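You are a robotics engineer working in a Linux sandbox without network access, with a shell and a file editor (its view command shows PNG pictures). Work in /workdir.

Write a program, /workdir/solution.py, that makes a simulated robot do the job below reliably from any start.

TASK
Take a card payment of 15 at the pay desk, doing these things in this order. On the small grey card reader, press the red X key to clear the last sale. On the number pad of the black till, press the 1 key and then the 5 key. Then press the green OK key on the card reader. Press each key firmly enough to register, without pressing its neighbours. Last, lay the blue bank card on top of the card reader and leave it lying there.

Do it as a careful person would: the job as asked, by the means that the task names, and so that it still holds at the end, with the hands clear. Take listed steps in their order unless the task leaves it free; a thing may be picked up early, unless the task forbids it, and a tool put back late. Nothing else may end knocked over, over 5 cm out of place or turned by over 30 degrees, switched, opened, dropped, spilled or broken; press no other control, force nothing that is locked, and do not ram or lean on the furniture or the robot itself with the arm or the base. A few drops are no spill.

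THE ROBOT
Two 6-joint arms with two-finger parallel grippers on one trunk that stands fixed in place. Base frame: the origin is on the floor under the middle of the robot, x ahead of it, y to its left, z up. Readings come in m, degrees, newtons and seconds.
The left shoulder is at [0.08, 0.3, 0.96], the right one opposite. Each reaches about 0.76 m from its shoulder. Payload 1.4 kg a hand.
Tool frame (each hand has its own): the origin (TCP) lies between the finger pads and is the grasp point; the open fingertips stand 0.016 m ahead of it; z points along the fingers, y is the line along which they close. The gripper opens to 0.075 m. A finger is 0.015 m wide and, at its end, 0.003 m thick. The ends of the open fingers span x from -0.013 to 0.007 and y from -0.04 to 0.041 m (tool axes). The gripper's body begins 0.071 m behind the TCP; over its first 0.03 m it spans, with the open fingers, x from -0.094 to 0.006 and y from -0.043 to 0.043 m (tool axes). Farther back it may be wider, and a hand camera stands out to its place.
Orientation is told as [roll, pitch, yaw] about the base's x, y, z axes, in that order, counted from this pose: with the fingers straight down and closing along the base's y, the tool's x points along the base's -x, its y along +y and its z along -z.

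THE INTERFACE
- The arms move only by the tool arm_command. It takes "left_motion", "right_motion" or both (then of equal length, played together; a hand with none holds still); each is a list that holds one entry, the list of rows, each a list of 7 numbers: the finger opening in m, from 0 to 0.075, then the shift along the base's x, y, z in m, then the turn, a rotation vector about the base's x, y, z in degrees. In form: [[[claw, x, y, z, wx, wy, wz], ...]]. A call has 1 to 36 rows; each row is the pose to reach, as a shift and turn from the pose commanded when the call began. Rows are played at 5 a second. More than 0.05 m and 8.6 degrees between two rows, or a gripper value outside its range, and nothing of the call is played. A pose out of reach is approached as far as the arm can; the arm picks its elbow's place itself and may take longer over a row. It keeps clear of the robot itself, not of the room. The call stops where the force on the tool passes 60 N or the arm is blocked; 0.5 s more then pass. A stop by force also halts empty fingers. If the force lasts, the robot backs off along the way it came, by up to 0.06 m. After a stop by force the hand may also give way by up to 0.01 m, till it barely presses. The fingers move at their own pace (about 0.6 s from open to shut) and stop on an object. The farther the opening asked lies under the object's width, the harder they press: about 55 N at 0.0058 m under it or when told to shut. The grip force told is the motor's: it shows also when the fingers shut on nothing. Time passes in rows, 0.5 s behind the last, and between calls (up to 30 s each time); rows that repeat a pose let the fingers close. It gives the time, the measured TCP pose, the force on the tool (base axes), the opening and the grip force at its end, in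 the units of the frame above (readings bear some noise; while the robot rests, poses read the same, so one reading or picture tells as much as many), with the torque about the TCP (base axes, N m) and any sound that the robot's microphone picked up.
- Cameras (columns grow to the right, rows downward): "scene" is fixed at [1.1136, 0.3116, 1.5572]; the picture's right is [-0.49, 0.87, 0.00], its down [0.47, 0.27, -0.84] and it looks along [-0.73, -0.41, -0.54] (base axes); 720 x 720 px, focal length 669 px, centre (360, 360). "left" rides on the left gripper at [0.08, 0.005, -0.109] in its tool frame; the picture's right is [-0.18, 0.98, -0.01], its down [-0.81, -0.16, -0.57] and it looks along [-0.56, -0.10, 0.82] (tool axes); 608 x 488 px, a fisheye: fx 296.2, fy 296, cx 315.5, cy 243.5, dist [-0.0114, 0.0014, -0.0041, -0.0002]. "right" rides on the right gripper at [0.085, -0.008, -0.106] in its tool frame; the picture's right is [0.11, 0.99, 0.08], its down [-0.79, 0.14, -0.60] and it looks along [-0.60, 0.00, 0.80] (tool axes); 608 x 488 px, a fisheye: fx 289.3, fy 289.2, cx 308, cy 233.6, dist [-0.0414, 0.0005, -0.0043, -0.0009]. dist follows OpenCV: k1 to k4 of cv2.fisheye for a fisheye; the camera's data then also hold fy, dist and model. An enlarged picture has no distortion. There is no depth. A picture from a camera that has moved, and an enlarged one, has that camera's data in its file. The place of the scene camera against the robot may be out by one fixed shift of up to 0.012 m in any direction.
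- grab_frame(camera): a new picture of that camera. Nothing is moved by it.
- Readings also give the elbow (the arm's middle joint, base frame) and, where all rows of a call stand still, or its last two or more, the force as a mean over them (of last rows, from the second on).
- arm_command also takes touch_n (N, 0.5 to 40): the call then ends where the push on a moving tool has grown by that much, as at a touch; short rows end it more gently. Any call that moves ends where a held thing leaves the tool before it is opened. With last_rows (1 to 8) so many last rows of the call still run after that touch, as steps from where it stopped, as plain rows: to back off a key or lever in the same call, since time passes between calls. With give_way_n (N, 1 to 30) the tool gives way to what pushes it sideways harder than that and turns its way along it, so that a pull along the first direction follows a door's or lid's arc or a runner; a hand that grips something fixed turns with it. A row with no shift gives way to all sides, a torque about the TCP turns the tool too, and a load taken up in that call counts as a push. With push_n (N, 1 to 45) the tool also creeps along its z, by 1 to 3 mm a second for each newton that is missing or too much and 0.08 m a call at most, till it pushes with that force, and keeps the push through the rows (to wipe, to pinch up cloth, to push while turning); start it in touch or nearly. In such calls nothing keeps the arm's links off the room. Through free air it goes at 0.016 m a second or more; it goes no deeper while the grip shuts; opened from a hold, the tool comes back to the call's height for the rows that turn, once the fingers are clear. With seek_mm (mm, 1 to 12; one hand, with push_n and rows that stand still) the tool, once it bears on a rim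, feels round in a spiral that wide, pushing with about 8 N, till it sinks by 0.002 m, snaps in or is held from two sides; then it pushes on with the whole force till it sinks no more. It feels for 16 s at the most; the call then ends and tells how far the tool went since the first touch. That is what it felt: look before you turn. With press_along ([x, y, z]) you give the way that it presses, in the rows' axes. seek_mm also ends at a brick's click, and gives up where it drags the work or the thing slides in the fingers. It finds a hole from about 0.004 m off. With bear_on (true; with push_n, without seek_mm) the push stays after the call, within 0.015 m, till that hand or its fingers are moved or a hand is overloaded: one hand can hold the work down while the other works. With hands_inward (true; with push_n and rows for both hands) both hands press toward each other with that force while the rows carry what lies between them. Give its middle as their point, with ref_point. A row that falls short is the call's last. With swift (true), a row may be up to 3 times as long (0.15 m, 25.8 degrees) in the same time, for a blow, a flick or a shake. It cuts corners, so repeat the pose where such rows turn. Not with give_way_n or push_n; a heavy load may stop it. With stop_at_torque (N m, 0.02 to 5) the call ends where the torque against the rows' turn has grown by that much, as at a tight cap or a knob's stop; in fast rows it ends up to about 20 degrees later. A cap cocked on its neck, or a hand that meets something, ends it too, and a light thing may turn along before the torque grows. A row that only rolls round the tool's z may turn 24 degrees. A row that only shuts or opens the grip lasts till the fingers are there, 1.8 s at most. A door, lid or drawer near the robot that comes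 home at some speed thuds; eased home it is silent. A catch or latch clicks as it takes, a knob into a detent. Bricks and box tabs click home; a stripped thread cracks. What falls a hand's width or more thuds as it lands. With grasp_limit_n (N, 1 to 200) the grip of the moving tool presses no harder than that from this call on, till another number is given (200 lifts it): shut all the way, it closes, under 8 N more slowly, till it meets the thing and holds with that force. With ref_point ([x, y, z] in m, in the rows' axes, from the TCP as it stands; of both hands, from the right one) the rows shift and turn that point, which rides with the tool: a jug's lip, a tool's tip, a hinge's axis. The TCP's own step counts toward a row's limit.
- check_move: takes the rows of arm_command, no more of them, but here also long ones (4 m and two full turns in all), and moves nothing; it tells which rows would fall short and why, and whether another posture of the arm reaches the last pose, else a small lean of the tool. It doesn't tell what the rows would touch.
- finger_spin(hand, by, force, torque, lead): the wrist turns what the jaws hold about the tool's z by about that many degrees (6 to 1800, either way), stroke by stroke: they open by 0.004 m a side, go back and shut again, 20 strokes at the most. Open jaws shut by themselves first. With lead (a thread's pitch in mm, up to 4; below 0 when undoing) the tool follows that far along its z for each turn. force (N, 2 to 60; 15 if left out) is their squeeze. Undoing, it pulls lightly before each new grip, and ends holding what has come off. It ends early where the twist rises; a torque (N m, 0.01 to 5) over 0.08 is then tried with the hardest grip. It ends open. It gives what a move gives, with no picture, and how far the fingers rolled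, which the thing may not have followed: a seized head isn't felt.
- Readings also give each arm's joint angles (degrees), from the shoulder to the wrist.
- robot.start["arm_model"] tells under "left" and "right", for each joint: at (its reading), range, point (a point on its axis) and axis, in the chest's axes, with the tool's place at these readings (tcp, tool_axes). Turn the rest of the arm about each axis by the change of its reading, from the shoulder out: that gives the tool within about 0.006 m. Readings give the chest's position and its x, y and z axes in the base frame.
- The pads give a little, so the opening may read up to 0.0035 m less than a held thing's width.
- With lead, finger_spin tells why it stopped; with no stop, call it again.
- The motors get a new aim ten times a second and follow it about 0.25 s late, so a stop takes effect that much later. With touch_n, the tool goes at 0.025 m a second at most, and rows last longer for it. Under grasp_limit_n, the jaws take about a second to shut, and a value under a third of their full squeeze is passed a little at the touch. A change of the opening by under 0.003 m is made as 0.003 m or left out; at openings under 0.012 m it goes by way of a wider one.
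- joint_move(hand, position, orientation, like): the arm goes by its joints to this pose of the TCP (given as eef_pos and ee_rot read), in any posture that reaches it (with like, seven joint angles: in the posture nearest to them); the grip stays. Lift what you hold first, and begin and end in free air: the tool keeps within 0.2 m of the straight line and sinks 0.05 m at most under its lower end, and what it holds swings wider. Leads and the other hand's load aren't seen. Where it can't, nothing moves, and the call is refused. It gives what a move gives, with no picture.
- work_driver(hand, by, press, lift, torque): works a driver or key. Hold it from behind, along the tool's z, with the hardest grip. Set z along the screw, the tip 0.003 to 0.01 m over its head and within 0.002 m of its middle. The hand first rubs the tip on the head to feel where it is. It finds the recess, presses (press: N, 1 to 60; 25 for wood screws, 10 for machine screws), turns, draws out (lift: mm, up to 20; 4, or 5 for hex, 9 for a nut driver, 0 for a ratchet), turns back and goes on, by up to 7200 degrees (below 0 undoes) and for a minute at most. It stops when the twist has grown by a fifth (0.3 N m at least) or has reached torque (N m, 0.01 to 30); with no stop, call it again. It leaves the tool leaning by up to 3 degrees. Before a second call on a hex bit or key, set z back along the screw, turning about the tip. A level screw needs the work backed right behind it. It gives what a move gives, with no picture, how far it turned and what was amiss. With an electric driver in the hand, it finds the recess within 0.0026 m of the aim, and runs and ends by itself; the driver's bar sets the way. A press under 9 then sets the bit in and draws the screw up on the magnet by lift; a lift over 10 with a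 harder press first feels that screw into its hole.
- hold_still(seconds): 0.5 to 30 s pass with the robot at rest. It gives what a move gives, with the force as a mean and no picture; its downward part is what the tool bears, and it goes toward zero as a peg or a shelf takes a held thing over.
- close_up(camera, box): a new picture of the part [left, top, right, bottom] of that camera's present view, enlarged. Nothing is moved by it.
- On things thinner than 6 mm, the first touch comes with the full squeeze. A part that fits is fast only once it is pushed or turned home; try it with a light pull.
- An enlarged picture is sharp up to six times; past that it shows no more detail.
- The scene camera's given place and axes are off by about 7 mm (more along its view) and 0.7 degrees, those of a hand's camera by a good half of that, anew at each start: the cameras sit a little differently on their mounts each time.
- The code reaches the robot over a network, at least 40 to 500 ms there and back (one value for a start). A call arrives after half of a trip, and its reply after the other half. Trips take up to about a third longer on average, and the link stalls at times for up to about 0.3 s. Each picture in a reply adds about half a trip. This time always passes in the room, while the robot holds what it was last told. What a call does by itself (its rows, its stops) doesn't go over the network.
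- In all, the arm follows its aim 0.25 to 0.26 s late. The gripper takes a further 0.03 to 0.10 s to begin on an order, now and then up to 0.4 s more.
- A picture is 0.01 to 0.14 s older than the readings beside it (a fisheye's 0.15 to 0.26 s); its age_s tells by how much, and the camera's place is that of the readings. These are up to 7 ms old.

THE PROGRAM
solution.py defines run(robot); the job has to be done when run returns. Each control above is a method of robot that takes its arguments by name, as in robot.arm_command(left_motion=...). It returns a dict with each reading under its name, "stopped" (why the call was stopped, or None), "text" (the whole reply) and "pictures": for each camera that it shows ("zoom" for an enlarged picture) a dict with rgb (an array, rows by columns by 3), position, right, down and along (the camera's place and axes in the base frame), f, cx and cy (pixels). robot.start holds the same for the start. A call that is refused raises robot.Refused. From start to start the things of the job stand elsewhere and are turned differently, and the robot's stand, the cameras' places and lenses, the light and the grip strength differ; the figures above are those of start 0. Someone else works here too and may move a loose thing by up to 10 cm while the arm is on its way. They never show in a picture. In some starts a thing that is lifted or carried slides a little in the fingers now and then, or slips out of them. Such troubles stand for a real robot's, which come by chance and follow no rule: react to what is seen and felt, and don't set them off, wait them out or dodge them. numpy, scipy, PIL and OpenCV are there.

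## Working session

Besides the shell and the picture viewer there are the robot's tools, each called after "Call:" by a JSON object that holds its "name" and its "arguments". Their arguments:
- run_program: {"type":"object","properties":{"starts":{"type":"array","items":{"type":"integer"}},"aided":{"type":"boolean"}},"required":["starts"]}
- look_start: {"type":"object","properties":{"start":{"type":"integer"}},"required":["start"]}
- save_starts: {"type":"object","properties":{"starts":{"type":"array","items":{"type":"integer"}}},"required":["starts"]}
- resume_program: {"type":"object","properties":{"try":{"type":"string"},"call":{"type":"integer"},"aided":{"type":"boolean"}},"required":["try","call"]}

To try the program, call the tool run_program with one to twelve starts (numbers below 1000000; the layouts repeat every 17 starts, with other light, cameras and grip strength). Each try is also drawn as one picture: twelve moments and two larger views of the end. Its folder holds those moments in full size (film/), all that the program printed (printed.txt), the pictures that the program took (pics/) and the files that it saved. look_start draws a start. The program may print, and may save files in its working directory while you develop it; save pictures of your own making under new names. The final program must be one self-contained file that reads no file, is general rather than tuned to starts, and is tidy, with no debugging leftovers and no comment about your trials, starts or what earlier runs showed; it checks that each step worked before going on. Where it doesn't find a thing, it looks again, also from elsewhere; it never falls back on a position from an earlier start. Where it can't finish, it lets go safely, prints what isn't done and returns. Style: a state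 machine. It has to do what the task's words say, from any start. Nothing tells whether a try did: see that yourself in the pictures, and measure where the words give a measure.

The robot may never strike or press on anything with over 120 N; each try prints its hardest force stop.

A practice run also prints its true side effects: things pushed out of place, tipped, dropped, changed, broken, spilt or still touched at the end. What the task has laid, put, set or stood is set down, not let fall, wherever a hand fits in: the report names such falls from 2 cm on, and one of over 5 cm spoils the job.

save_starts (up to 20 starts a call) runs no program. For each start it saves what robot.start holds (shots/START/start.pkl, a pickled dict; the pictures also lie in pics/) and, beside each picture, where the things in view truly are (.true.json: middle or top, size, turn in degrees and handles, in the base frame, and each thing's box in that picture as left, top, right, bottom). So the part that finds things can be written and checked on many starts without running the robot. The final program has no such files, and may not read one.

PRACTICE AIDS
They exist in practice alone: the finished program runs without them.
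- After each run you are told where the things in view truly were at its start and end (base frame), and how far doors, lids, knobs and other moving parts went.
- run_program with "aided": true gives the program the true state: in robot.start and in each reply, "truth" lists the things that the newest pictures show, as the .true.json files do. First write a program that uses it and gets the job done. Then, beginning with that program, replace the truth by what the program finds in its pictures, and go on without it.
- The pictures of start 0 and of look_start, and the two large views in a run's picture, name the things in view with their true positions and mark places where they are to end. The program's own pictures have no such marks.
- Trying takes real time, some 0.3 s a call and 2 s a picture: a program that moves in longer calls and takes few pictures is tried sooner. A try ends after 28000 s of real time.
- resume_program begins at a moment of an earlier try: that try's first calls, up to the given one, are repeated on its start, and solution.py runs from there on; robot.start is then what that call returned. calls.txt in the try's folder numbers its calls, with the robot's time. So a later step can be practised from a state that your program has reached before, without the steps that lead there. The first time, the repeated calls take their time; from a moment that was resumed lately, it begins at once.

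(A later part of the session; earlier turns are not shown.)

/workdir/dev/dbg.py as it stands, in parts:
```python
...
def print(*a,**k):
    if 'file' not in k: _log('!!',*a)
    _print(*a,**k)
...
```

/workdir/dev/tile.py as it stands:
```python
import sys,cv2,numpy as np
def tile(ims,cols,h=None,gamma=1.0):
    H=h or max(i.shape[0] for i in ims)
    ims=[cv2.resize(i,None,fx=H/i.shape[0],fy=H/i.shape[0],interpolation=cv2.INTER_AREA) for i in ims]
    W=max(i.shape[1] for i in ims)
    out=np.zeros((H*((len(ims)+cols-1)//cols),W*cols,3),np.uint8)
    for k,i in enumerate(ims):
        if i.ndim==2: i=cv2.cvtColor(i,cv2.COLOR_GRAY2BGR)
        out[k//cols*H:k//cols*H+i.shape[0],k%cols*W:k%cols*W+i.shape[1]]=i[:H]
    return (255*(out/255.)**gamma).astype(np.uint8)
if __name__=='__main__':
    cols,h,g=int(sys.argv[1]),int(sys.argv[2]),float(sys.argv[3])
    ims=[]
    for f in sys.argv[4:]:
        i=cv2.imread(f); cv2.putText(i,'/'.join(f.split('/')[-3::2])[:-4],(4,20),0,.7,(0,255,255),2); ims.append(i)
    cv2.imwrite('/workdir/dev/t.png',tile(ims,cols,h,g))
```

View /workdir/dev/ends_054_055.png

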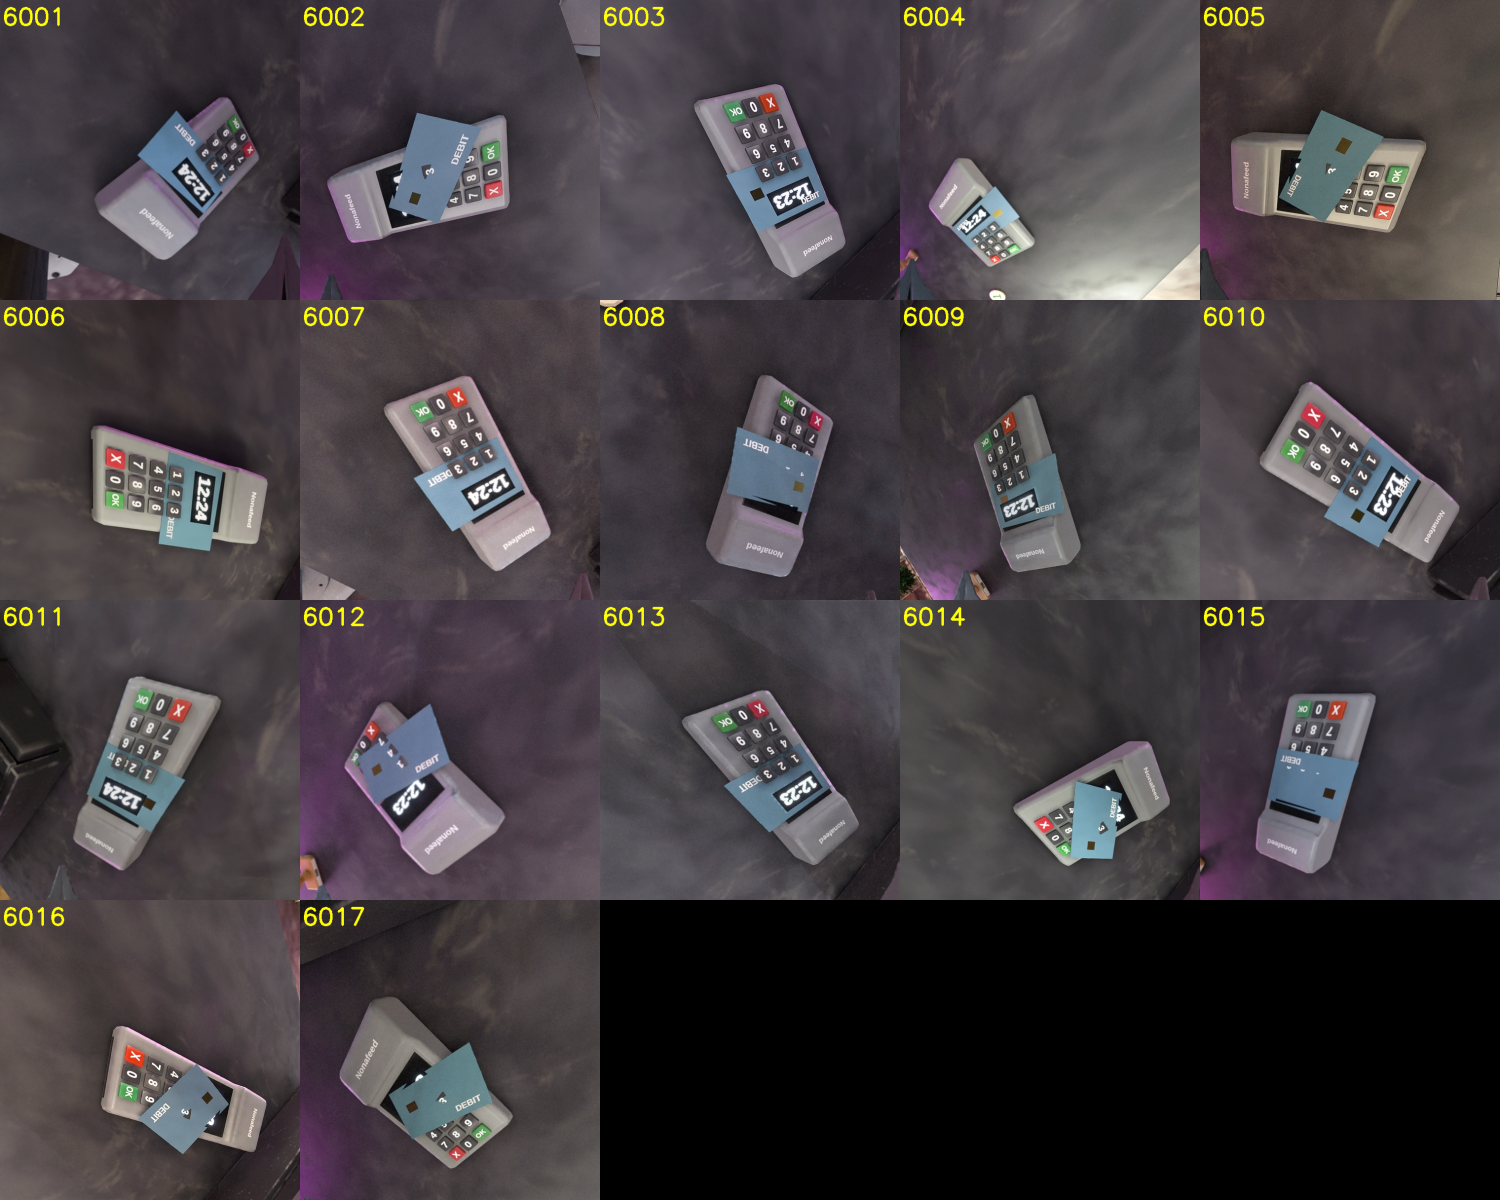

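Call:
{"name": "run_program", "arguments": {"starts": [71234,152871,233009,318452,407777,489120,560348,641995,723516,804063,885731,967402]}}

```text
start 71234: the program ran to its end; ended at 257 s after 133 calls; force stops 0; side effects: none; picture: runs/056_start71234/film.png
truly, at the start (base frame, m): card reader cancel key middle [0.441, 0.136, 0.923], slid to -0.0 (shut 0.0, open 0.002); till one key middle [0.637, -0.306, 1.06], slid to -0.0 (shut 0.0, open 0.002); till five key middle [0.657, -0.333, 1.067], slid to -0.0 (shut 0.0, open 0.002); card reader enter key middle [0.427, 0.107, 0.923], slid to -0.0 (shut 0.0, open 0.002); bank card middle [0.536, 0.246, 0.899], turned 80.0 degrees; card reader middle [0.5, 0.089, 0.925], turned -116.0 degrees; salad token middle [0.455, 0.434, 0.901], turned -71.0 degrees; salad token middle [0.523, 0.34, 0.901], turned -55.0 degrees; card reader five key middle [0.463, 0.107, 0.929], slid to -0.0 (shut 0.0, open 0.002); salad token middle [0.556, 0.432, 0.901], turned 175.0 degrees; salad token middle [0.53, 0.542, 0.901], turned -14.0 degrees; till cash key middle [0.598, -0.447, 1.052], slid to -0.0 (shut 0.0, open 0.002); salad token middle [0.57, 0.586, 0.901], turned -103.0 degrees; till void key middle [0.667, -0.454, 1.074], slid to -0.0 (shut 0.0, open 0.002)
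truly, at the end (base frame, m): card reader cancel key middle [0.441, 0.136, 0.923], slid to -0.0 (shut 0.0, open 0.002); till one key middle [0.637, -0.306, 1.06], slid to -0.0 (shut 0.0, open 0.002); till five key middle [0.657, -0.333, 1.067], slid to -0.0 (shut 0.0, open 0.002); card reader enter key middle [0.427, 0.107, 0.923], slid to -0.0 (shut 0.0, open 0.002); bank card middle [0.478, 0.081, 0.934], turned 44.0 degrees; card reader middle [0.5, 0.089, 0.925], turned -116.0 degrees; salad token middle [0.455, 0.434, 0.901], turned -71.0 degrees; salad token middle [0.523, 0.34, 0.901], turned -55.0 degrees; salad token middle [0.556, 0.432, 0.901], turned 175.0 degrees; till cash key middle [0.598, -0.447, 1.052], slid to -0.0 (shut 0.0, open 0.002); salad token middle [0.53, 0.542, 0.901], turned -14.0 degrees; card reader five key middle [0.463, 0.107, 0.929], slid to -0.0 (shut 0.0, open 0.002); salad token middle [0.57, 0.586, 0.901], turned -103.0 degrees; till void key middle [0.667, -0.454, 1.074], slid to -0.0 (shut 0.0, open 0.002); till cash drawer middle [0.659, -0.334, 0.935], slid to 0.0 (shut 0.0, open 0.3)
truly, parts that move: card reader cancel key slides from 0 (shut) to 2 (open) mm: -0 at the start, -0 to 2 on the way, -0 at the end; till one key slides from 0 (shut) to 2 (open) mm: -0 at the start, -0 to 2 on the way, -0 at the end; till five key slides from 0 (shut) to 2 (open) mm: -0 at the start, -0 to 2 on the way, -0 at the end; card reader enter key slides from 0 (shut) to 2 (open) mm: -0 at the start, -0 to 2 on the way, -0 at the end; card reader five key slides from 0 (shut) to 2 (open) mm: -0 at the start, -0 to -0 on the way, -0 at the end; till cash key slides from 0 (shut) to 2 (open) mm: -0 at the start, -0 to -0 on the way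, -0 at the end; till void key slides from 0 (shut) to 2 (open) mm: -0 at the start, -0 to -0 on the way, -0 at the end; till cash drawer slides from 0 (shut) to 300 (open) mm: 0 at the start, 0 to 0 on the way, 0 at the end
The payment is taken and the card lies on the card reader.

start 152871: the program ran to its end; ended at 179 s after 107 calls; force stops 0; side effects: none; picture: runs/056_start152871/film.png
truly, at the start (base frame, m): card reader cancel key middle [0.629, 0.269, 0.923], slid to -0.0 (shut 0.0, open 0.002); till one key middle [0.636, -0.299, 1.06], slid to -0.0 (shut 0.0, open 0.002); till five key middle [0.657, -0.325, 1.067], slid to -0.0 (shut 0.0, open 0.002); card reader enter key middle [0.605, 0.291, 0.923], slid to -0.0 (shut 0.0, open 0.002); bank card middle [0.437, 0.247, 0.899], turned -177.0 degrees; card reader middle [0.568, 0.225, 0.925], turned 138.0 degrees; salad token middle [0.423, 0.386, 0.901], turned -6.0 degrees; salad token middle [0.414, 0.471, 0.901], turned -70.0 degrees; salad token middle [0.509, 0.385, 0.901], turned -154.0 degrees; card reader five key middle [0.595, 0.256, 0.93], slid to -0.0 (shut 0.0, open 0.002); salad token middle [0.545, 0.506, 0.901], turned -107.0 degrees; till cash key middle [0.605, -0.442, 1.053], slid to -0.0 (shut 0.0, open 0.002); salad token middle [0.507, 0.607, 0.901], turned -97.0 degrees; till void key middle [0.673, -0.446, 1.074], slid to -0.0 (shut 0.0, open 0.002)
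truly, at the end (base frame, m): card reader cancel key middle [0.629, 0.269, 0.923], slid to -0.0 (shut 0.0, open 0.002); till one key middle [0.636, -0.299, 1.06], slid to -0.0 (shut 0.0, open 0.002); till five key middle [0.657, -0.325, 1.067], slid to -0.0 (shut 0.0, open 0.002); card reader enter key middle [0.604, 0.291, 0.923], slid to -0.0 (shut 0.0, open 0.002); bank card middle [0.564, 0.243, 0.936], turned 145.0 degrees; card reader middle [0.568, 0.225, 0.925], turned 138.0 degrees; salad token middle [0.414, 0.471, 0.901], turned -70.0 degrees; salad token middle [0.423, 0.386, 0.901], turned -6.0 degrees; salad token middle [0.509, 0.385, 0.901], turned -154.0 degrees; salad token middle [0.545, 0.506, 0.901], turned -107.0 degrees; till cash key middle [0.605, -0.442, 1.053], slid to -0.0 (shut 0.0, open 0.002); salad token middle [0.507, 0.607, 0.901], turned -97.0 degrees; card reader five key middle [0.595, 0.256, 0.93], slid to -0.0 (shut 0.0, open 0.002); till void key middle [0.673, -0.446, 1.074], slid to -0.0 (shut 0.0, open 0.002); till cash drawer middle [0.659, -0.326, 0.935], slid to 0.0 (shut 0.0, open 0.3); index card middle [0.612, 0.628, 0.9], turned -83.0 degrees
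truly, parts that move: card reader cancel key slides from 0 (shut) to 2 (open) mm: -0 at the start, -0 to 2 on the way, -0 at the end; till one key slides from 0 (shut) to 2 (open) mm: -0 at the start, -0 to 2 on the way, -0 at the end; till five key slides from 0 (shut) to 2 (open) mm: -0 at the start, -0 to 2 on the way, -0 at the end; card reader enter key slides from 0 (shut) to 2 (open) mm: -0 at the start, -0 to 2 on the way, -0 at the end; card reader five key slides from 0 (shut) to 2 (open) mm: -0 at the start, -0 to -0 on the way, -0 at the end; till cash key slides from 0 (shut) to 2 (open) mm: -0 at the start, -0 to -0 on the way, -0 at the end; till void key slides from 0 (shut) to 2 (open) mm: -0 at the start, -0 to -0 on the way, -0 at the end; till cash drawer slides from 0 (shut) to 300 (open) mm: 0 at the start, 0 to 0 on the way, 0 at the end
The payment is taken and the card lies on the card reader.

start 233009: the program ran to its end; ended at 185 s after 103 calls; force stops 0; side effects: none; picture: runs/056_start233009/film.png
truly, at the start (base frame, m): card reader cancel key middle [0.629, 0.269, 0.923], slid to -0.0 (shut 0.0, open 0.002); till one key middle [0.636, -0.299, 1.06], slid to -0.0 (shut 0.0, open 0.002); till five key middle [0.657, -0.325, 1.067], slid to -0.0 (shut 0.0, open 0.002); card reader enter key middle [0.605, 0.291, 0.923], slid to -0.0 (shut 0.0, open 0.002); bank card middle [0.437, 0.247, 0.899], turned -177.0 degrees; card reader middle [0.568, 0.225, 0.925], turned 138.0 degrees; salad token middle [0.423, 0.386, 0.901], turned -6.0 degrees; salad token middle [0.414, 0.471, 0.901], turned -70.0 degrees; salad token middle [0.509, 0.385, 0.901], turned -154.0 degrees; card reader five key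 middle [0.595, 0.256, 0.93], slid to -0.0 (shut 0.0, open 0.002); salad token middle [0.545, 0.506, 0.901], turned -107.0 degrees; till cash key middle [0.605, -0.442, 1.053], slid to -0.0 (shut 0.0, open 0.002); salad token middle [0.507, 0.607, 0.901], turned -97.0 degrees; till void key middle [0.673, -0.446, 1.074], slid to -0.0 (shut 0.0, open 0.002)
truly, at the end (base frame, m): card reader cancel key middle [0.629, 0.269, 0.923], slid to -0.0 (shut 0.0, open 0.002); till one key middle [0.636, -0.299, 1.06], slid to -0.0 (shut 0.0, open 0.002); till five key middle [0.657, -0.325, 1.067], slid to -0.0 (shut 0.0, open 0.002); card reader enter key middle [0.605, 0.291, 0.923], slid to -0.0 (shut 0.0, open 0.002); bank card middle [0.563, 0.238, 0.934], turned 143.0 degrees; card reader middle [0.568, 0.225, 0.925], turned 138.0 degrees; salad token middle [0.414, 0.471, 0.901], turned -70.0 degrees; salad token middle [0.423, 0.386, 0.901], turned -6.0 degrees; salad token middle [0.509, 0.385, 0.901], turned -154.0 degrees; salad token middle [0.545, 0.506, 0.901], turned -107.0 degrees; till cash key middle [0.605, -0.442, 1.053], slid to -0.0 (shut 0.0, open 0.002); salad token middle [0.507, 0.607, 0.901], turned -97.0 degrees; card reader five key middle [0.595, 0.256, 0.93], slid to -0.0 (shut 0.0, open 0.002); till void key middle [0.673, -0.446, 1.074], slid to -0.0 (shut 0.0, open 0.002); till cash drawer middle [0.659, -0.326, 0.935], slid to 0.0 (shut 0.0, open 0.3); index card middle [0.612, 0.628, 0.9], turned -83.0 degrees
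truly, parts that move: card reader cancel key slides from 0 (shut) to 2 (open) mm: -0 at the start, -0 to 2 on the way, -0 at the end; till one key slides from 0 (shut) to 2 (open) mm: -0 at the start, -0 to 2 on the way, -0 at the end; till five key slides from 0 (shut) to 2 (open) mm: -0 at the start, -0 to 2 on the way, -0 at the end; card reader enter key slides from 0 (shut) to 2 (open) mm: -0 at the start, -0 to 2 on the way, -0 at the end; card reader five key slides from 0 (shut) to 2 (open) mm: -0 at the start, -0 to -0 on the way, -0 at the end; till cash key slides from 0 (shut) to 2 (open) mm: -0 at the start, -0 to -0 on the way, -0 at the end; till void key slides from 0 (shut) to 2 (open) mm: -0 at the start, -0 to -0 on the way, -0 at the end; till cash drawer slides from 0 (shut) to 300 (open) mm: 0 at the start, 0 to 0 on the way, 0 at the end
Trouble while pressing X on the card reader: the card reader is not where it was seen before
The payment is taken and the card lies on the card reader.

start 318452: the program ran to its end; ended at 226 s after 125 calls; force stops 0; side effects: none; picture: runs/056_start318452/film.png
truly, at the start (base frame, m): card reader cancel key middle [0.573, 0.037, 0.915], slid to -0.0 (shut 0.0, open 0.002); till one key middle [0.664, -0.258, 1.051], slid to -0.0 (shut 0.0, open 0.002); till five key middle [0.687, -0.281, 1.059], slid to -0.0 (shut 0.0, open 0.002); card reader enter key middle [0.606, 0.039, 0.915], slid to -0.0 (shut 0.0, open 0.002); bank card middle [0.458, 0.302, 0.891], turned 158.0 degrees; card reader middle [0.586, 0.111, 0.917], turned 3.0 degrees; salad token middle [0.39, 0.347, 0.893], turned 40.0 degrees; salad token middle [0.39, 0.418, 0.893], turned -118.0 degrees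; salad token middle [0.456, 0.427, 0.893], turned -79.0 degrees; salad token middle [0.424, 0.546, 0.893], turned -55.0 degrees; grow kit middle [0.502, -0.248, 0.613], turned -55.0 degrees; card reader five key middle [0.588, 0.07, 0.921], slid to -0.0 (shut 0.0, open 0.002); grow kit middle [0.467, 0.087, 0.613], turned -85.0 degrees; grow kit middle [0.499, -0.434, 0.613], turned -67.0 degrees; salad token middle [0.501, 0.564, 0.893], turned -19.0 degrees; till cash drawer middle [0.69, -0.282, 0.927], slid to 0.0 (shut 0.0, open 0.3)
truly, at the end (base frame, m): card reader cancel key middle [0.577, 0.036, 0.915], slid to -0.0 (shut 0.0, open 0.002); till one key middle [0.664, -0.258, 1.051], slid to -0.0 (shut 0.0, open 0.002); till five key middle [0.687, -0.281, 1.059], slid to -0.0 (shut 0.0, open 0.002); card reader enter key middle [0.61, 0.039, 0.915], slid to -0.0 (shut 0.0, open 0.002); bank card middle [0.579, 0.107, 0.926], turned -179.0 degrees; card reader middle [0.588, 0.111, 0.917], turned 4.0 degrees; salad token middle [0.39, 0.418, 0.893], turned -118.0 degrees; salad token middle [0.39, 0.347, 0.893], turned 40.0 degrees; salad token middle [0.456, 0.427, 0.893], turned -79.0 degrees; salad token middle [0.424, 0.546, 0.893], turned -55.0 degrees; salad token middle [0.501, 0.564, 0.893], turned -19.0 degrees; till cash key middle [0.645, -0.402, 1.044], slid to -0.0 (shut 0.0, open 0.002); index card middle [0.573, 0.57, 0.891], turned -58.0 degrees
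truly, parts that move: card reader cancel key slides from 0 (shut) to 2 (open) mm: -0 at the start, -0 to 2 on the way, -0 at the end; till one key slides from 0 (shut) to 2 (open) mm: -0 at the start, -0 to 2 on the way, -0 at the end; till five key slides from 0 (shut) to 2 (open) mm: -0 at the start, -0 to 2 on the way, -0 at the end; card reader enter key slides from 0 (shut) to 2 (open) mm: -0 at the start, -0 to 2 on the way, -0 at the end; card reader five key slides from 0 (shut) to 2 (open) mm: -0 at the start, -0 to -0 on the way, -0 at the end; till cash drawer slides from 0 (shut) to 300 (open) mm: 0 at the start, 0 to 0 on the way, 0 at the end; till cash key slides from 0 (shut) to 2 (open) mm: -0 at the start, -0 to -0 on the way, -0 at the end; till void key slides from 0 (shut) to 2 (open) mm: -0 at the start, -0 to -0 on the way, -0 at the end
The payment is taken and the card lies on the card reader.

start 407777: the program ran to its end; ended at 260 s after 125 calls; force stops 0; side effects: none; picture: runs/056_start407777/film.png
truly, at the start (base frame, m): card reader cancel key middle [0.681, 0.144, 0.916], slid to -0.0 (shut 0.0, open 0.002); till one key middle [0.635, -0.188, 1.053], slid to -0.0 (shut 0.0, open 0.002); till five key middle [0.657, -0.214, 1.06], slid to -0.0 (shut 0.0, open 0.002); card reader enter key middle [0.653, 0.128, 0.916], slid to -0.0 (shut 0.0, open 0.002); bank card middle [0.411, 0.258, 0.892], turned 166.0 degrees; card reader middle [0.703, 0.072, 0.918], turned -150.0 degrees; salad token middle [0.446, 0.422, 0.894], turned -17.0 degrees; salad token middle [0.465, 0.495, 0.894], turned 132.0 degrees; salad token middle [0.42, 0.601, 0.894], turned 7.0 degrees; till cash key middle [0.603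, -0.331, 1.045], slid to -0.0 (shut 0.0, open 0.002); salad token middle [0.475, 0.638, 0.894], turned 74.0 degrees; salad token middle [0.55, 0.615, 0.894], turned -141.0 degrees; card reader five key middle [0.683, 0.108, 0.922], slid to -0.0 (shut 0.0, open 0.002)
truly, at the end (base frame, m): card reader cancel key middle [0.681, 0.144, 0.916], slid to -0.0 (shut 0.0, open 0.002); till one key middle [0.635, -0.188, 1.053], slid to -0.0 (shut 0.0, open 0.002); till five key middle [0.657, -0.214, 1.06], slid to -0.0 (shut 0.0, open 0.002); card reader enter key middle [0.653, 0.128, 0.916], slid to -0.0 (shut 0.0, open 0.002); bank card middle [0.684, 0.086, 0.927], turned 180.0 degrees; card reader middle [0.703, 0.072, 0.918], turned -150.0 degrees; salad token middle [0.446, 0.422, 0.894], turned -17.0 degrees; salad token middle [0.465, 0.495, 0.894], turned 132.0 degrees; salad token middle [0.42, 0.601, 0.894], turned 7.0 degrees; till cash key middle [0.603, -0.331, 1.045], slid to -0.0 (shut 0.0, open 0.002); salad token middle [0.475, 0.638, 0.894], turned 74.0 degrees; salad token middle [0.55, 0.615, 0.894], turned -141.0 degrees; till void key middle [0.672, -0.335, 1.067], slid to -0.0 (shut 0.0, open 0.002); index card middle [0.623, 0.6, 0.893], turned -68.0 degrees
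truly, parts that move: card reader cancel key slides from 0 (shut) to 2 (open) mm: -0 at the start, -0 to 2 on the way, -0 at the end; till one key slides from 0 (shut) to 2 (open) mm: -0 at the start, -0 to 2 on the way, -0 at the end; till five key slides from 0 (shut) to 2 (open) mm: -0 at the start, -0 to 2 on the way, -0 at the end; card reader enter key slides from 0 (shut) to 2 (open) mm: -0 at the start, -0 to 2 on the way, -0 at the end; till cash key slides from 0 (shut) to 2 (open) mm: -0 at the start, -0 to -0 on the way, -0 at the end; card reader five key slides from 0 (shut) to 2 (open) mm: -0 at the start, -0 to -0 on the way, -0 at the end; till void key slides from 0 (shut) to 2 (open) mm: -0 at the start, -0 to -0 on the way, -0 at the end; till cash drawer slides from 0 (shut) to 300 (open) mm: 0 at the start, 0 to 0 on the way, 0 at the end
Trouble while sliding the card to the counter's edge: the card is not where it was expected
The payment is taken and the card lies on the card reader.

start 489120: the program ran to its end; ended at 330 s after 180 calls; force stops 0; side effects: none; picture: runs/056_start489120/film.png
truly, at the start (base frame, m): card reader cancel key middle [0.54, 0.091, 0.934], slid to -0.0 (shut 0.0, open 0.002); till one key middle [0.663, -0.315, 1.07], slid to -0.0 (shut 0.0, open 0.002); till five key middle [0.685, -0.34, 1.077], slid to -0.0 (shut 0.0, open 0.002); card reader enter key middle [0.535, 0.058, 0.934], slid to -0.0 (shut 0.0, open 0.002); bank card middle [0.46, 0.07, 0.91], turned 8.0 degrees; card reader middle [0.61, 0.062, 0.936], turned -100.0 degrees; salad token middle [0.446, 0.35, 0.912], turned 8.0 degrees; salad token middle [0.433, 0.461, 0.912], turned -12.0 degrees; salad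 token middle [0.515, 0.373, 0.912], turned 137.0 degrees; salad token middle [0.434, 0.556, 0.912], turned -118.0 degrees; index card middle [0.603, 0.393, 0.91], turned -88.0 degrees; salad token middle [0.497, 0.552, 0.912], turned 170.0 degrees; grow kit middle [0.51, -0.19, 0.626], turned -93.0 degrees; card reader five key middle [0.569, 0.069, 0.94], slid to -0.0 (shut 0.0, open 0.002); bags drawer middle [0.541, 0.527, 0.713], slid to 0.0341 (shut 0.0, open 0.334); cotton wrapping cloth middle [0.584, 0.376, 0.653], its own corners [[0.464, 0.504, 0.654], [0.455, 0.265, 0.653], [0.696, 0.254, 0.654], [0.705, 0.492, 0.653]], 100% lying open
truly, at the end (base frame, m): card reader cancel key middle [0.54, 0.091, 0.934], slid to -0.0 (shut 0.0, open 0.002); till one key middle [0.663, -0.315, 1.07], slid to -0.0 (shut 0.0, open 0.002); till five key middle [0.685, -0.34, 1.077], slid to -0.0 (shut 0.0, open 0.002); card reader enter key middle [0.535, 0.058, 0.934], slid to -0.0 (shut 0.0, open 0.002); bank card middle [0.58, 0.064, 0.944], turned -68.0 degrees; card reader middle [0.61, 0.062, 0.936], turned -100.0 degrees; salad token middle [0.433, 0.461, 0.912], turned -12.0 degrees; salad token middle [0.463, 0.35, 0.912], turned 13.0 degrees; salad token middle [0.434, 0.556, 0.912], turned -118.0 degrees; salad token middle [0.515, 0.373, 0.912], turned 137.0 degrees; salad token middle [0.497, 0.552, 0.912], turned 170.0 degrees; index card middle [0.603, 0.393, 0.91], turned -88.0 degrees; till cash key middle [0.637, -0.459, 1.063], slid to -0.0 (shut 0.0, open 0.002)
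truly, parts that move: card reader cancel key slides from 0 (shut) to 2 (open) mm: -0 at the start, -0 to 2 on the way, -0 at the end; till one key slides from 0 (shut) to 2 (open) mm: -0 at the start, -0 to 2 on the way, -0 at the end; till five key slides from 0 (shut) to 2 (open) mm: -0 at the start, -0 to 2 on the way, -0 at the end; card reader enter key slides from 0 (shut) to 2 (open) mm: -0 at the start, -0 to 2 on the way, -0 at the end; card reader five key slides from 0 (shut) to 2 (open) mm: -0 at the start, -0 to -0 on the way, -0 at the end; bags drawer slides from 0 (shut) to 334 (open) mm: 34.1 at the start, 34.1 to 34.1 on the way, 34.1 at the end; till cash key slides from 0 (shut) to 2 (open) mm: -0 at the start, -0 to -0 on the way, -0 at the end; till cash drawer slides from 0 (shut) to 300 (open) mm: 0 at the start, 0 to 0 on the way, 0 at the end
The payment is taken and the card lies on the card reader.

start 560348: the program ran to its end; ended at 226 s after 136 calls; force stops 0; side effects: none; picture: runs/056_start560348/film.png
truly, at the start (base frame, m): card reader cancel key middle [0.594, 0.215, 0.934], slid to -0.0 (shut 0.0, open 0.002); till one key middle [0.678, -0.095, 1.07], slid to -0.0 (shut 0.0, open 0.002); till five key middle [0.704, -0.117, 1.078], slid to -0.0 (shut 0.0, open 0.002); card reader enter key middle [0.616, 0.239, 0.934], slid to -0.0 (shut 0.0, open 0.002); bank card middle [0.43, 0.422, 0.91], turned 125.0 degrees; card reader middle [0.549, 0.275, 0.936], turned 49.0 degrees; salad token middle [0.375, 0.516, 0.912], turned 173.0 degrees; salad token middle [0.358, 0.628, 0.912], turned 16.0 degrees; salad token middle [0.353, 0.712, 0.912], turned -121.0 degrees; salad token middle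 [0.43, 0.705, 0.912], turned -161.0 degrees; grow kit middle [0.544, -0.311, 0.634], turned -57.0 degrees; grow kit middle [0.569, -0.124, 0.634], turned -91.0 degrees; card reader five key middle [0.58, 0.248, 0.94], slid to -0.0 (shut 0.0, open 0.002); till cash key middle [0.671, -0.241, 1.063], slid to -0.0 (shut 0.0, open 0.002); till cash drawer middle [0.706, -0.118, 0.946], slid to 0.0 (shut 0.0, open 0.3)
truly, at the end (base frame, m): card reader cancel key middle [0.595, 0.215, 0.934], slid to -0.0 (shut 0.0, open 0.002); till one key middle [0.678, -0.095, 1.07], slid to -0.0 (shut 0.0, open 0.002); till five key middle [0.704, -0.117, 1.078], slid to -0.0 (shut 0.0, open 0.002); card reader enter key middle [0.616, 0.24, 0.934], slid to -0.0 (shut 0.0, open 0.002); bank card middle [0.553, 0.253, 0.946], turned -157.0 degrees; card reader middle [0.55, 0.275, 0.936], turned 49.0 degrees; salad token middle [0.375, 0.516, 0.912], turned 173.0 degrees; salad token middle [0.358, 0.628, 0.912], turned 16.0 degrees; salad token middle [0.433, 0.629, 0.912], turned -141.0 degrees; salad token middle [0.353, 0.712, 0.912], turned -121.0 degrees; salad token middle [0.43, 0.705, 0.912], turned -161.0 degrees
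truly, parts that move: card reader cancel key slides from 0 (shut) to 2 (open) mm: -0 at the start, -0 to 2 on the way, -0 at the end; till one key slides from 0 (shut) to 2 (open) mm: -0 at the start, -0 to 2 on the way, -0 at the end; till five key slides from 0 (shut) to 2 (open) mm: -0 at the start, -0 to 2 on the way, -0 at the end; card reader enter key slides from 0 (shut) to 2 (open) mm: -0 at the start, -0 to 2 on the way, -0 at the end; card reader five key slides from 0 (shut) to 2 (open) mm: -0 at the start, -0 to -0 on the way, -0 at the end; till cash key slides from 0 (shut) to 2 (open) mm: -0 at the start, -0 to -0 on the way, -0 at the end; till cash drawer slides from 0 (shut) to 300 (open) mm: 0 at the start, 0 to 0 on the way, 0 at the end; till void key slides from 0 (shut) to 2 (open) mm: -0 at the start, -0 to -0 on the way, -0 at the end
Trouble while sliding the card to the counter's edge: the card is not where it was expected
The payment is taken and the card lies on the card reader.

start 641995: the program ran to its end; ended at 194 s after 116 calls; force stops 0; side effects: none; picture: runs/056_start641995/film.png
truly, at the start (base frame, m): card reader cancel key middle [0.629, 0.269, 0.923], slid to -0.0 (shut 0.0, open 0.002); till one key middle [0.636, -0.299, 1.06], slid to -0.0 (shut 0.0, open 0.002); till five key middle [0.657, -0.325, 1.067], slid to -0.0 (shut 0.0, open 0.002); card reader enter key middle [0.605, 0.291, 0.923], slid to -0.0 (shut 0.0, open 0.002); bank card middle [0.437, 0.247, 0.899], turned -177.0 degrees; card reader middle [0.568, 0.225, 0.925], turned 138.0 degrees; salad token middle [0.423, 0.386, 0.901], turned -6.0 degrees; salad token middle [0.414, 0.471, 0.901], turned -70.0 degrees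; salad token middle [0.509, 0.385, 0.901], turned -154.0 degrees; card reader five key middle [0.595, 0.256, 0.93], slid to -0.0 (shut 0.0, open 0.002); salad token middle [0.545, 0.506, 0.901], turned -107.0 degrees; salad token middle [0.507, 0.607, 0.901], turned -97.0 degrees
truly, at the end (base frame, m): card reader cancel key middle [0.63, 0.269, 0.923], slid to -0.0 (shut 0.0, open 0.002); till one key middle [0.636, -0.299, 1.06], slid to -0.0 (shut 0.0, open 0.002); till five key middle [0.657, -0.325, 1.067], slid to -0.0 (shut 0.0, open 0.002); card reader enter key middle [0.605, 0.291, 0.923], slid to -0.0 (shut 0.0, open 0.002); bank card middle [0.563, 0.238, 0.934], turned 143.0 degrees; card reader middle [0.568, 0.225, 0.925], turned 138.0 degrees; salad token middle [0.414, 0.471, 0.901], turned -70.0 degrees; salad token middle [0.423, 0.386, 0.901], turned -6.0 degrees; salad token middle [0.509, 0.385, 0.901], turned -154.0 degrees; salad token middle [0.545, 0.506, 0.901], turned -107.0 degrees; till cash key middle [0.605, -0.442, 1.053], slid to -0.0 (shut 0.0, open 0.002); salad token middle [0.507, 0.607, 0.901], turned -97.0 degrees; card reader five key middle [0.596, 0.256, 0.93], slid to -0.0 (shut 0.0, open 0.002); till void key middle [0.673, -0.446, 1.074], slid to -0.0 (shut 0.0, open 0.002); till cash drawer middle [0.659, -0.326, 0.935], slid to 0.0 (shut 0.0, open 0.3); index card middle [0.612, 0.628, 0.9], turned -83.0 degrees
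truly, parts that move: card reader cancel key slides from 0 (shut) to 2 (open) mm: -0 at the start, -0 to 2 on the way, -0 at the end; till one key slides from 0 (shut) to 2 (open) mm: -0 at the start, -0 to 2 on the way, -0 at the end; till five key slides from 0 (shut) to 2 (open) mm: -0 at the start, -0 to 2 on the way, -0 at the end; card reader enter key slides from 0 (shut) to 2 (open) mm: -0 at the start, -0 to 2 on the way, -0 at the end; card reader five key slides from 0 (shut) to 2 (open) mm: -0 at the start, -0 to -0 on the way, -0 at the end; till cash drawer slides from 0 (shut) to 300 (open) mm: 0 at the start, 0 to 0 on the way, 0 at the end; till cash key slides from 0 (shut) to 2 (open) mm: -0 at the start, -0 to -0 on the way, -0 at the end; till void key slides from 0 (shut) to 2 (open) mm: -0 at the start, -0 to -0 on the way, -0 at the end
The payment is taken and the card lies on the card reader.

start 723516: the program ran to its end; ended at 285 s after 151 calls; force stops 0; side effects: none; picture: runs/056_start723516/film.png
truly, at the start (base frame, m): card reader cancel key middle [0.54, 0.091, 0.934], slid to -0.0 (shut 0.0, open 0.002); till one key middle [0.663, -0.315, 1.07], slid to -0.0 (shut 0.0, open 0.002); till five key middle [0.685, -0.34, 1.077], slid to -0.0 (shut 0.0, open 0.002); card reader enter key middle [0.535, 0.058, 0.934], slid to -0.0 (shut 0.0, open 0.002); bank card middle [0.46, 0.07, 0.91], turned 8.0 degrees; card reader middle [0.61, 0.062, 0.936], turned -100.0 degrees; salad token middle [0.446, 0.35, 0.912], turned 8.0 degrees; salad token middle [0.433, 0.461, 0.912], turned -12.0 degrees; salad token middle [0.515, 0.373, 0.912], turned 137.0 degrees; salad token middle [0.434, 0.556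, 0.912], turned -118.0 degrees; index card middle [0.603, 0.393, 0.91], turned -88.0 degrees; salad token middle [0.497, 0.552, 0.912], turned 170.0 degrees; grow kit middle [0.51, -0.19, 0.626], turned -93.0 degrees; card reader five key middle [0.569, 0.069, 0.94], slid to -0.0 (shut 0.0, open 0.002); bags drawer middle [0.541, 0.527, 0.713], slid to 0.0341 (shut 0.0, open 0.334); cotton wrapping cloth middle [0.584, 0.376, 0.653], its own corners [[0.464, 0.504, 0.654], [0.455, 0.265, 0.653], [0.696, 0.254, 0.654], [0.705, 0.492, 0.653]], 100% lying open
truly, at the end (base frame, m): card reader cancel key middle [0.541, 0.091, 0.934], slid to -0.0 (shut 0.0, open 0.002); till one key middle [0.663, -0.315, 1.07], slid to -0.0 (shut 0.0, open 0.002); till five key middle [0.685, -0.34, 1.077], slid to -0.0 (shut 0.0, open 0.002); card reader enter key middle [0.536, 0.058, 0.934], slid to -0.0 (shut 0.0, open 0.002); bank card middle [0.598, 0.08, 0.945], turned -86.0 degrees; card reader middle [0.611, 0.062, 0.936], turned -100.0 degrees; salad token middle [0.434, 0.462, 0.912], turned -11.0 degrees; salad token middle [0.447, 0.352, 0.912], turned 6.0 degrees; salad token middle [0.434, 0.556, 0.912], turned -118.0 degrees; salad token middle [0.515, 0.373, 0.912], turned 137.0 degrees; salad token middle [0.497, 0.552, 0.912], turned 170.0 degrees; index card middle [0.603, 0.393, 0.91], turned -88.0 degrees; till cash key middle [0.637, -0.459, 1.063], slid to -0.0 (shut 0.0, open 0.002)
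truly, parts that move: card reader cancel key slides from 0 (shut) to 2 (open) mm: -0 at the start, -0 to 2 on the way, -0 at the end; till one key slides from 0 (shut) to 2 (open) mm: -0 at the start, -0 to 2 on the way, -0 at the end; till five key slides from 0 (shut) to 2 (open) mm: -0 at the start, -0 to 2 on the way, -0 at the end; card reader enter key slides from 0 (shut) to 2 (open) mm: -0 at the start, -0 to 2 on the way, -0 at the end; card reader five key slides from 0 (shut) to 2 (open) mm: -0 at the start, -0 to -0 on the way, -0 at the end; bags drawer slides from 0 (shut) to 334 (open) mm: 34.1 at the start, 34.1 to 34.1 on the way, 34.1 at the end; till cash key slides from 0 (shut) to 2 (open) mm: -0 at the start, -0 to -0 on the way, -0 at the end; till cash drawer slides from 0 (shut) to 300 (open) mm: 0 at the start, 0 to 0 on the way, 0 at the end
The payment is taken and the card lies on the card reader.

start 804063: the program ran to its end; ended at 234 s after 136 calls; force stops 0; side effects: none; picture: runs/056_start804063/film.png
truly, at the start (base frame, m): card reader cancel key middle [0.571, 0.039, 0.929], slid to -0.0 (shut 0.0, open 0.002); till one key middle [0.658, -0.279, 1.065], slid to -0.0 (shut 0.0, open 0.002); till five key middle [0.678, -0.305, 1.072], slid to -0.0 (shut 0.0, open 0.002); card reader enter key middle [0.602, 0.026, 0.929], slid to -0.0 (shut 0.0, open 0.002); bank card middle [0.555, 0.282, 0.905], turned -10.0 degrees; card reader middle [0.613, 0.101, 0.931], turned -22.0 degrees; salad token middle [0.496, 0.334, 0.907], turned -84.0 degrees; salad token middle [0.459, 0.448, 0.907], turned -84.0 degrees; salad token middle [0.55, 0.411, 0.907], turned -131.0 degrees; salad token middle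 [0.526, 0.514, 0.907], turned -107.0 degrees; till cash key middle [0.622, -0.421, 1.058], slid to -0.0 (shut 0.0, open 0.002); card reader five key middle [0.598, 0.063, 0.935], slid to -0.0 (shut 0.0, open 0.002); salad token middle [0.592, 0.59, 0.907], turned -147.0 degrees; index card middle [0.654, 0.537, 0.905], turned -124.0 degrees
truly, at the end (base frame, m): card reader cancel key middle [0.572, 0.038, 0.929], slid to -0.0 (shut 0.0, open 0.002); till one key middle [0.658, -0.279, 1.065], slid to -0.0 (shut 0.0, open 0.002); till five key middle [0.678, -0.305, 1.072], slid to -0.0 (shut 0.0, open 0.002); card reader enter key middle [0.603, 0.026, 0.929], slid to -0.0 (shut 0.0, open 0.002); bank card middle [0.603, 0.1, 0.94], turned -27.0 degrees; card reader middle [0.614, 0.101, 0.931], turned -21.0 degrees; salad token middle [0.459, 0.448, 0.907], turned -84.0 degrees; salad token middle [0.496, 0.334, 0.907], turned -84.0 degrees; salad token middle [0.526, 0.514, 0.907], turned -107.0 degrees; salad token middle [0.55, 0.411, 0.907], turned -131.0 degrees; till cash key middle [0.622, -0.421, 1.058], slid to -0.0 (shut 0.0, open 0.002); salad token middle [0.592, 0.59, 0.907], turned -147.0 degrees; till void key middle [0.69, -0.427, 1.08], slid to -0.0 (shut 0.0, open 0.002)
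truly, parts that move: card reader cancel key slides from 0 (shut) to 2 (open) mm: -0 at the start, -0 to 2 on the way, -0 at the end; till one key slides from 0 (shut) to 2 (open) mm: -0 at the start, -0 to 2 on the way, -0 at the end; till five key slides from 0 (shut) to 2 (open) mm: -0 at the start, -0 to 2 on the way, -0 at the end; card reader enter key slides from 0 (shut) to 2 (open) mm: -0 at the start, -0 to 2 on the way, -0 at the end; till cash key slides from 0 (shut) to 2 (open) mm: -0 at the start, -0 to -0 on the way, -0 at the end; card reader five key slides from 0 (shut) to 2 (open) mm: -0 at the start, -0 to -0 on the way, -0 at the end; till void key slides from 0 (shut) to 2 (open) mm: -0 at the start, -0 to -0 on the way, -0 at the end; till cash drawer slides from 0 (shut) to 300 (open) mm: 0 at the start, 0 to 0 on the way, 0 at the end
The payment is taken and the card lies on the card reader.

start 885731: the program ran to its end; ended at 256 s after 116 calls; force stops 0; side effects: none; picture: runs/056_start885731/film.png
truly, at the start (base frame, m): card reader cancel key middle [0.571, 0.039, 0.929], slid to -0.0 (shut 0.0, open 0.002); till one key middle [0.658, -0.279, 1.065], slid to -0.0 (shut 0.0, open 0.002); till five key middle [0.678, -0.305, 1.072], slid to -0.0 (shut 0.0, open 0.002); card reader enter key middle [0.602, 0.026, 0.929], slid to -0.0 (shut 0.0, open 0.002); bank card middle [0.555, 0.282, 0.905], turned -10.0 degrees; card reader middle [0.613, 0.101, 0.931], turned -22.0 degrees; salad token middle [0.496, 0.334, 0.907], turned -84.0 degrees; salad token middle [0.459, 0.448, 0.907], turned -84.0 degrees; salad token middle [0.55, 0.411, 0.907], turned -131.0 degrees; salad token middle [0.526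, 0.514, 0.907], turned -107.0 degrees; till cash key middle [0.622, -0.421, 1.058], slid to -0.0 (shut 0.0, open 0.002); card reader five key middle [0.598, 0.063, 0.935], slid to -0.0 (shut 0.0, open 0.002); salad token middle [0.592, 0.59, 0.907], turned -147.0 degrees; index card middle [0.654, 0.537, 0.905], turned -124.0 degrees
truly, at the end (base frame, m): card reader cancel key middle [0.57, 0.04, 0.929], slid to -0.0 (shut 0.0, open 0.002); till one key middle [0.658, -0.279, 1.065], slid to -0.0 (shut 0.0, open 0.002); till five key middle [0.678, -0.305, 1.072], slid to -0.0 (shut 0.0, open 0.002); card reader enter key middle [0.601, 0.028, 0.929], slid to -0.0 (shut 0.0, open 0.002); bank card middle [0.601, 0.099, 0.939], turned -21.0 degrees; card reader middle [0.613, 0.102, 0.931], turned -22.0 degrees; salad token middle [0.459, 0.448, 0.907], turned -84.0 degrees; salad token middle [0.496, 0.334, 0.907], turned -84.0 degrees; salad token middle [0.526, 0.514, 0.907], turned -107.0 degrees; salad token middle [0.55, 0.411, 0.907], turned -131.0 degrees; till cash key middle [0.622, -0.421, 1.058], slid to -0.0 (shut 0.0, open 0.002); salad token middle [0.592, 0.59, 0.907], turned -147.0 degrees; till void key middle [0.69, -0.427, 1.08], slid to -0.0 (shut 0.0, open 0.002)
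truly, parts that move: card reader cancel key slides from 0 (shut) to 2 (open) mm: -0 at the start, -0 to 2 on the way, -0 at the end; till one key slides from 0 (shut) to 2 (open) mm: -0 at the start, -0 to 2 on the way, -0 at the end; till five key slides from 0 (shut) to 2 (open) mm: -0 at the start, -0 to 2 on the way, -0 at the end; card reader enter key slides from 0 (shut) to 2 (open) mm: -0 at the start, -0 to 2 on the way, -0 at the end; till cash key slides from 0 (shut) to 2 (open) mm: -0 at the start, -0 to -0 on the way, -0 at the end; card reader five key slides from 0 (shut) to 2 (open) mm: -0 at the start, -0 to -0 on the way, -0 at the end; till void key slides from 0 (shut) to 2 (open) mm: -0 at the start, -0 to -0 on the way, -0 at the end; till cash drawer slides from 0 (shut) to 300 (open) mm: 0 at the start, 0 to 0 on the way, 0 at the end
The payment is taken and the card lies on the card reader.

start 967402: the program ran to its end; ended at 326 s after 172 calls; force stops 0; side effects: none; picture: runs/056_start967402/film.png
truly, at the start (base frame, m): card reader cancel key middle [0.557, -0.003, 0.924], slid to -0.0 (shut 0.0, open 0.002); till one key middle [0.65, -0.27, 1.061], slid to -0.0 (shut 0.0, open 0.002); till five key middle [0.672, -0.295, 1.068], slid to -0.0 (shut 0.0, open 0.002); card reader enter key middle [0.563, 0.029, 0.924], slid to -0.0 (shut 0.0, open 0.002); bank card middle [0.565, 0.144, 0.9], turned -175.0 degrees; card reader middle [0.488, 0.027, 0.926], turned 79.0 degrees; salad token middle [0.461, 0.325, 0.902], turned -66.0 degrees; salad token middle [0.532, 0.382, 0.902], turned -169.0 degrees; salad token middle [0.506, 0.444, 0.902], turned -104.0 degrees; salad token middle [0.506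, 0.517, 0.902], turned -148.0 degrees; salad token middle [0.428, 0.629, 0.902], turned -131.0 degrees; card reader five key middle [0.528, 0.019, 0.93], slid to -0.0 (shut 0.0, open 0.002); till cash key middle [0.623, -0.414, 1.053], slid to -0.0 (shut 0.0, open 0.002); index card middle [0.603, 0.526, 0.901], turned -46.0 degrees
truly, at the end (base frame, m): card reader cancel key middle [0.556, -0.003, 0.924], slid to -0.0 (shut 0.0, open 0.002); till one key middle [0.65, -0.27, 1.061], slid to -0.0 (shut 0.0, open 0.002); till five key middle [0.672, -0.295, 1.068], slid to -0.0 (shut 0.0, open 0.002); card reader enter key middle [0.563, 0.029, 0.924], slid to -0.0 (shut 0.0, open 0.002); bank card middle [0.495, 0.04, 0.935], turned 86.0 degrees; card reader middle [0.487, 0.028, 0.926], turned 79.0 degrees; salad token middle [0.457, 0.326, 0.902], turned -59.0 degrees; salad token middle [0.506, 0.444, 0.902], turned -104.0 degrees; salad token middle [0.506, 0.517, 0.902], turned -148.0 degrees; salad token middle [0.532, 0.382, 0.902], turned -169.0 degrees; salad token middle [0.428, 0.629, 0.902], turned -131.0 degrees; till cash key middle [0.623, -0.414, 1.053], slid to -0.0 (shut 0.0, open 0.002); index card middle [0.603, 0.526, 0.901], turned -46.0 degrees; till void key middle [0.691, -0.416, 1.075], slid to -0.0 (shut 0.0, open 0.002)
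truly, parts that move: card reader cancel key slides from 0 (shut) to 2 (open) mm: -0 at the start, -0 to 2 on the way, -0 at the end; till one key slides from 0 (shut) to 2 (open) mm: -0 at the start, -0 to 2 on the way, -0 at the end; till five key slides from 0 (shut) to 2 (open) mm: -0 at the start, -0 to 2 on the way, -0 at the end; card reader enter key slides from 0 (shut) to 2 (open) mm: -0 at the start, -0 to 2 on the way, -0 at the end; card reader five key slides from 0 (shut) to 2 (open) mm: -0 at the start, -0 to -0 on the way, -0 at the end; till cash key slides from 0 (shut) to 2 (open) mm: -0 at the start, -0 to -0 on the way, -0 at the end; till void key slides from 0 (shut) to 2 (open) mm: -0 at the start, -0 to -0 on the way, -0 at the end; till cash drawer slides from 0 (shut) to 300 (open) mm: 0 at the start, 0 to 0 on the way, 0 at the end
Trouble while pressing X on the card reader: the card reader is not where it was seen before
The payment is taken and the card lies on the card reader.
```

```bash
cd /workdir && python3 - <<'E'
import glob,cv2,sys
sys.path.insert(0,'dev')
from tile import tile
ims=[]
for d in sorted(glob.glob('runs/056_*')):
    f=sorted(glob.glob(d+'/pics/*_zoom.png'))[-1]
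    im=cv2.imread(f);cv2.putText(im,d.split('start')[1],(4,50),0,1.6,(0,255,255),3);ims.append(im)
cv2.imwrite('dev/ends_056.png',tile(ims,4,300,.8))
for s in (489120,723516,967402):
    fs=sorted(glob.glob(f'runs/056_start{s}/pics/*_zoom.png'))
    print(s,len(fs))
    ims=[]
    for f in fs[-48:]:
        im=cv2.imread(f);cv2.putText(im,f.split('/')[-1][:3],(4,60),0,2,(0,255,255),4);ims.append(im)
    cv2.imwrite(f'dev/seq_{s}.png',tile(ims,8,190,.8))
E
```

```text
489120 49
723516 41
967402 47
```

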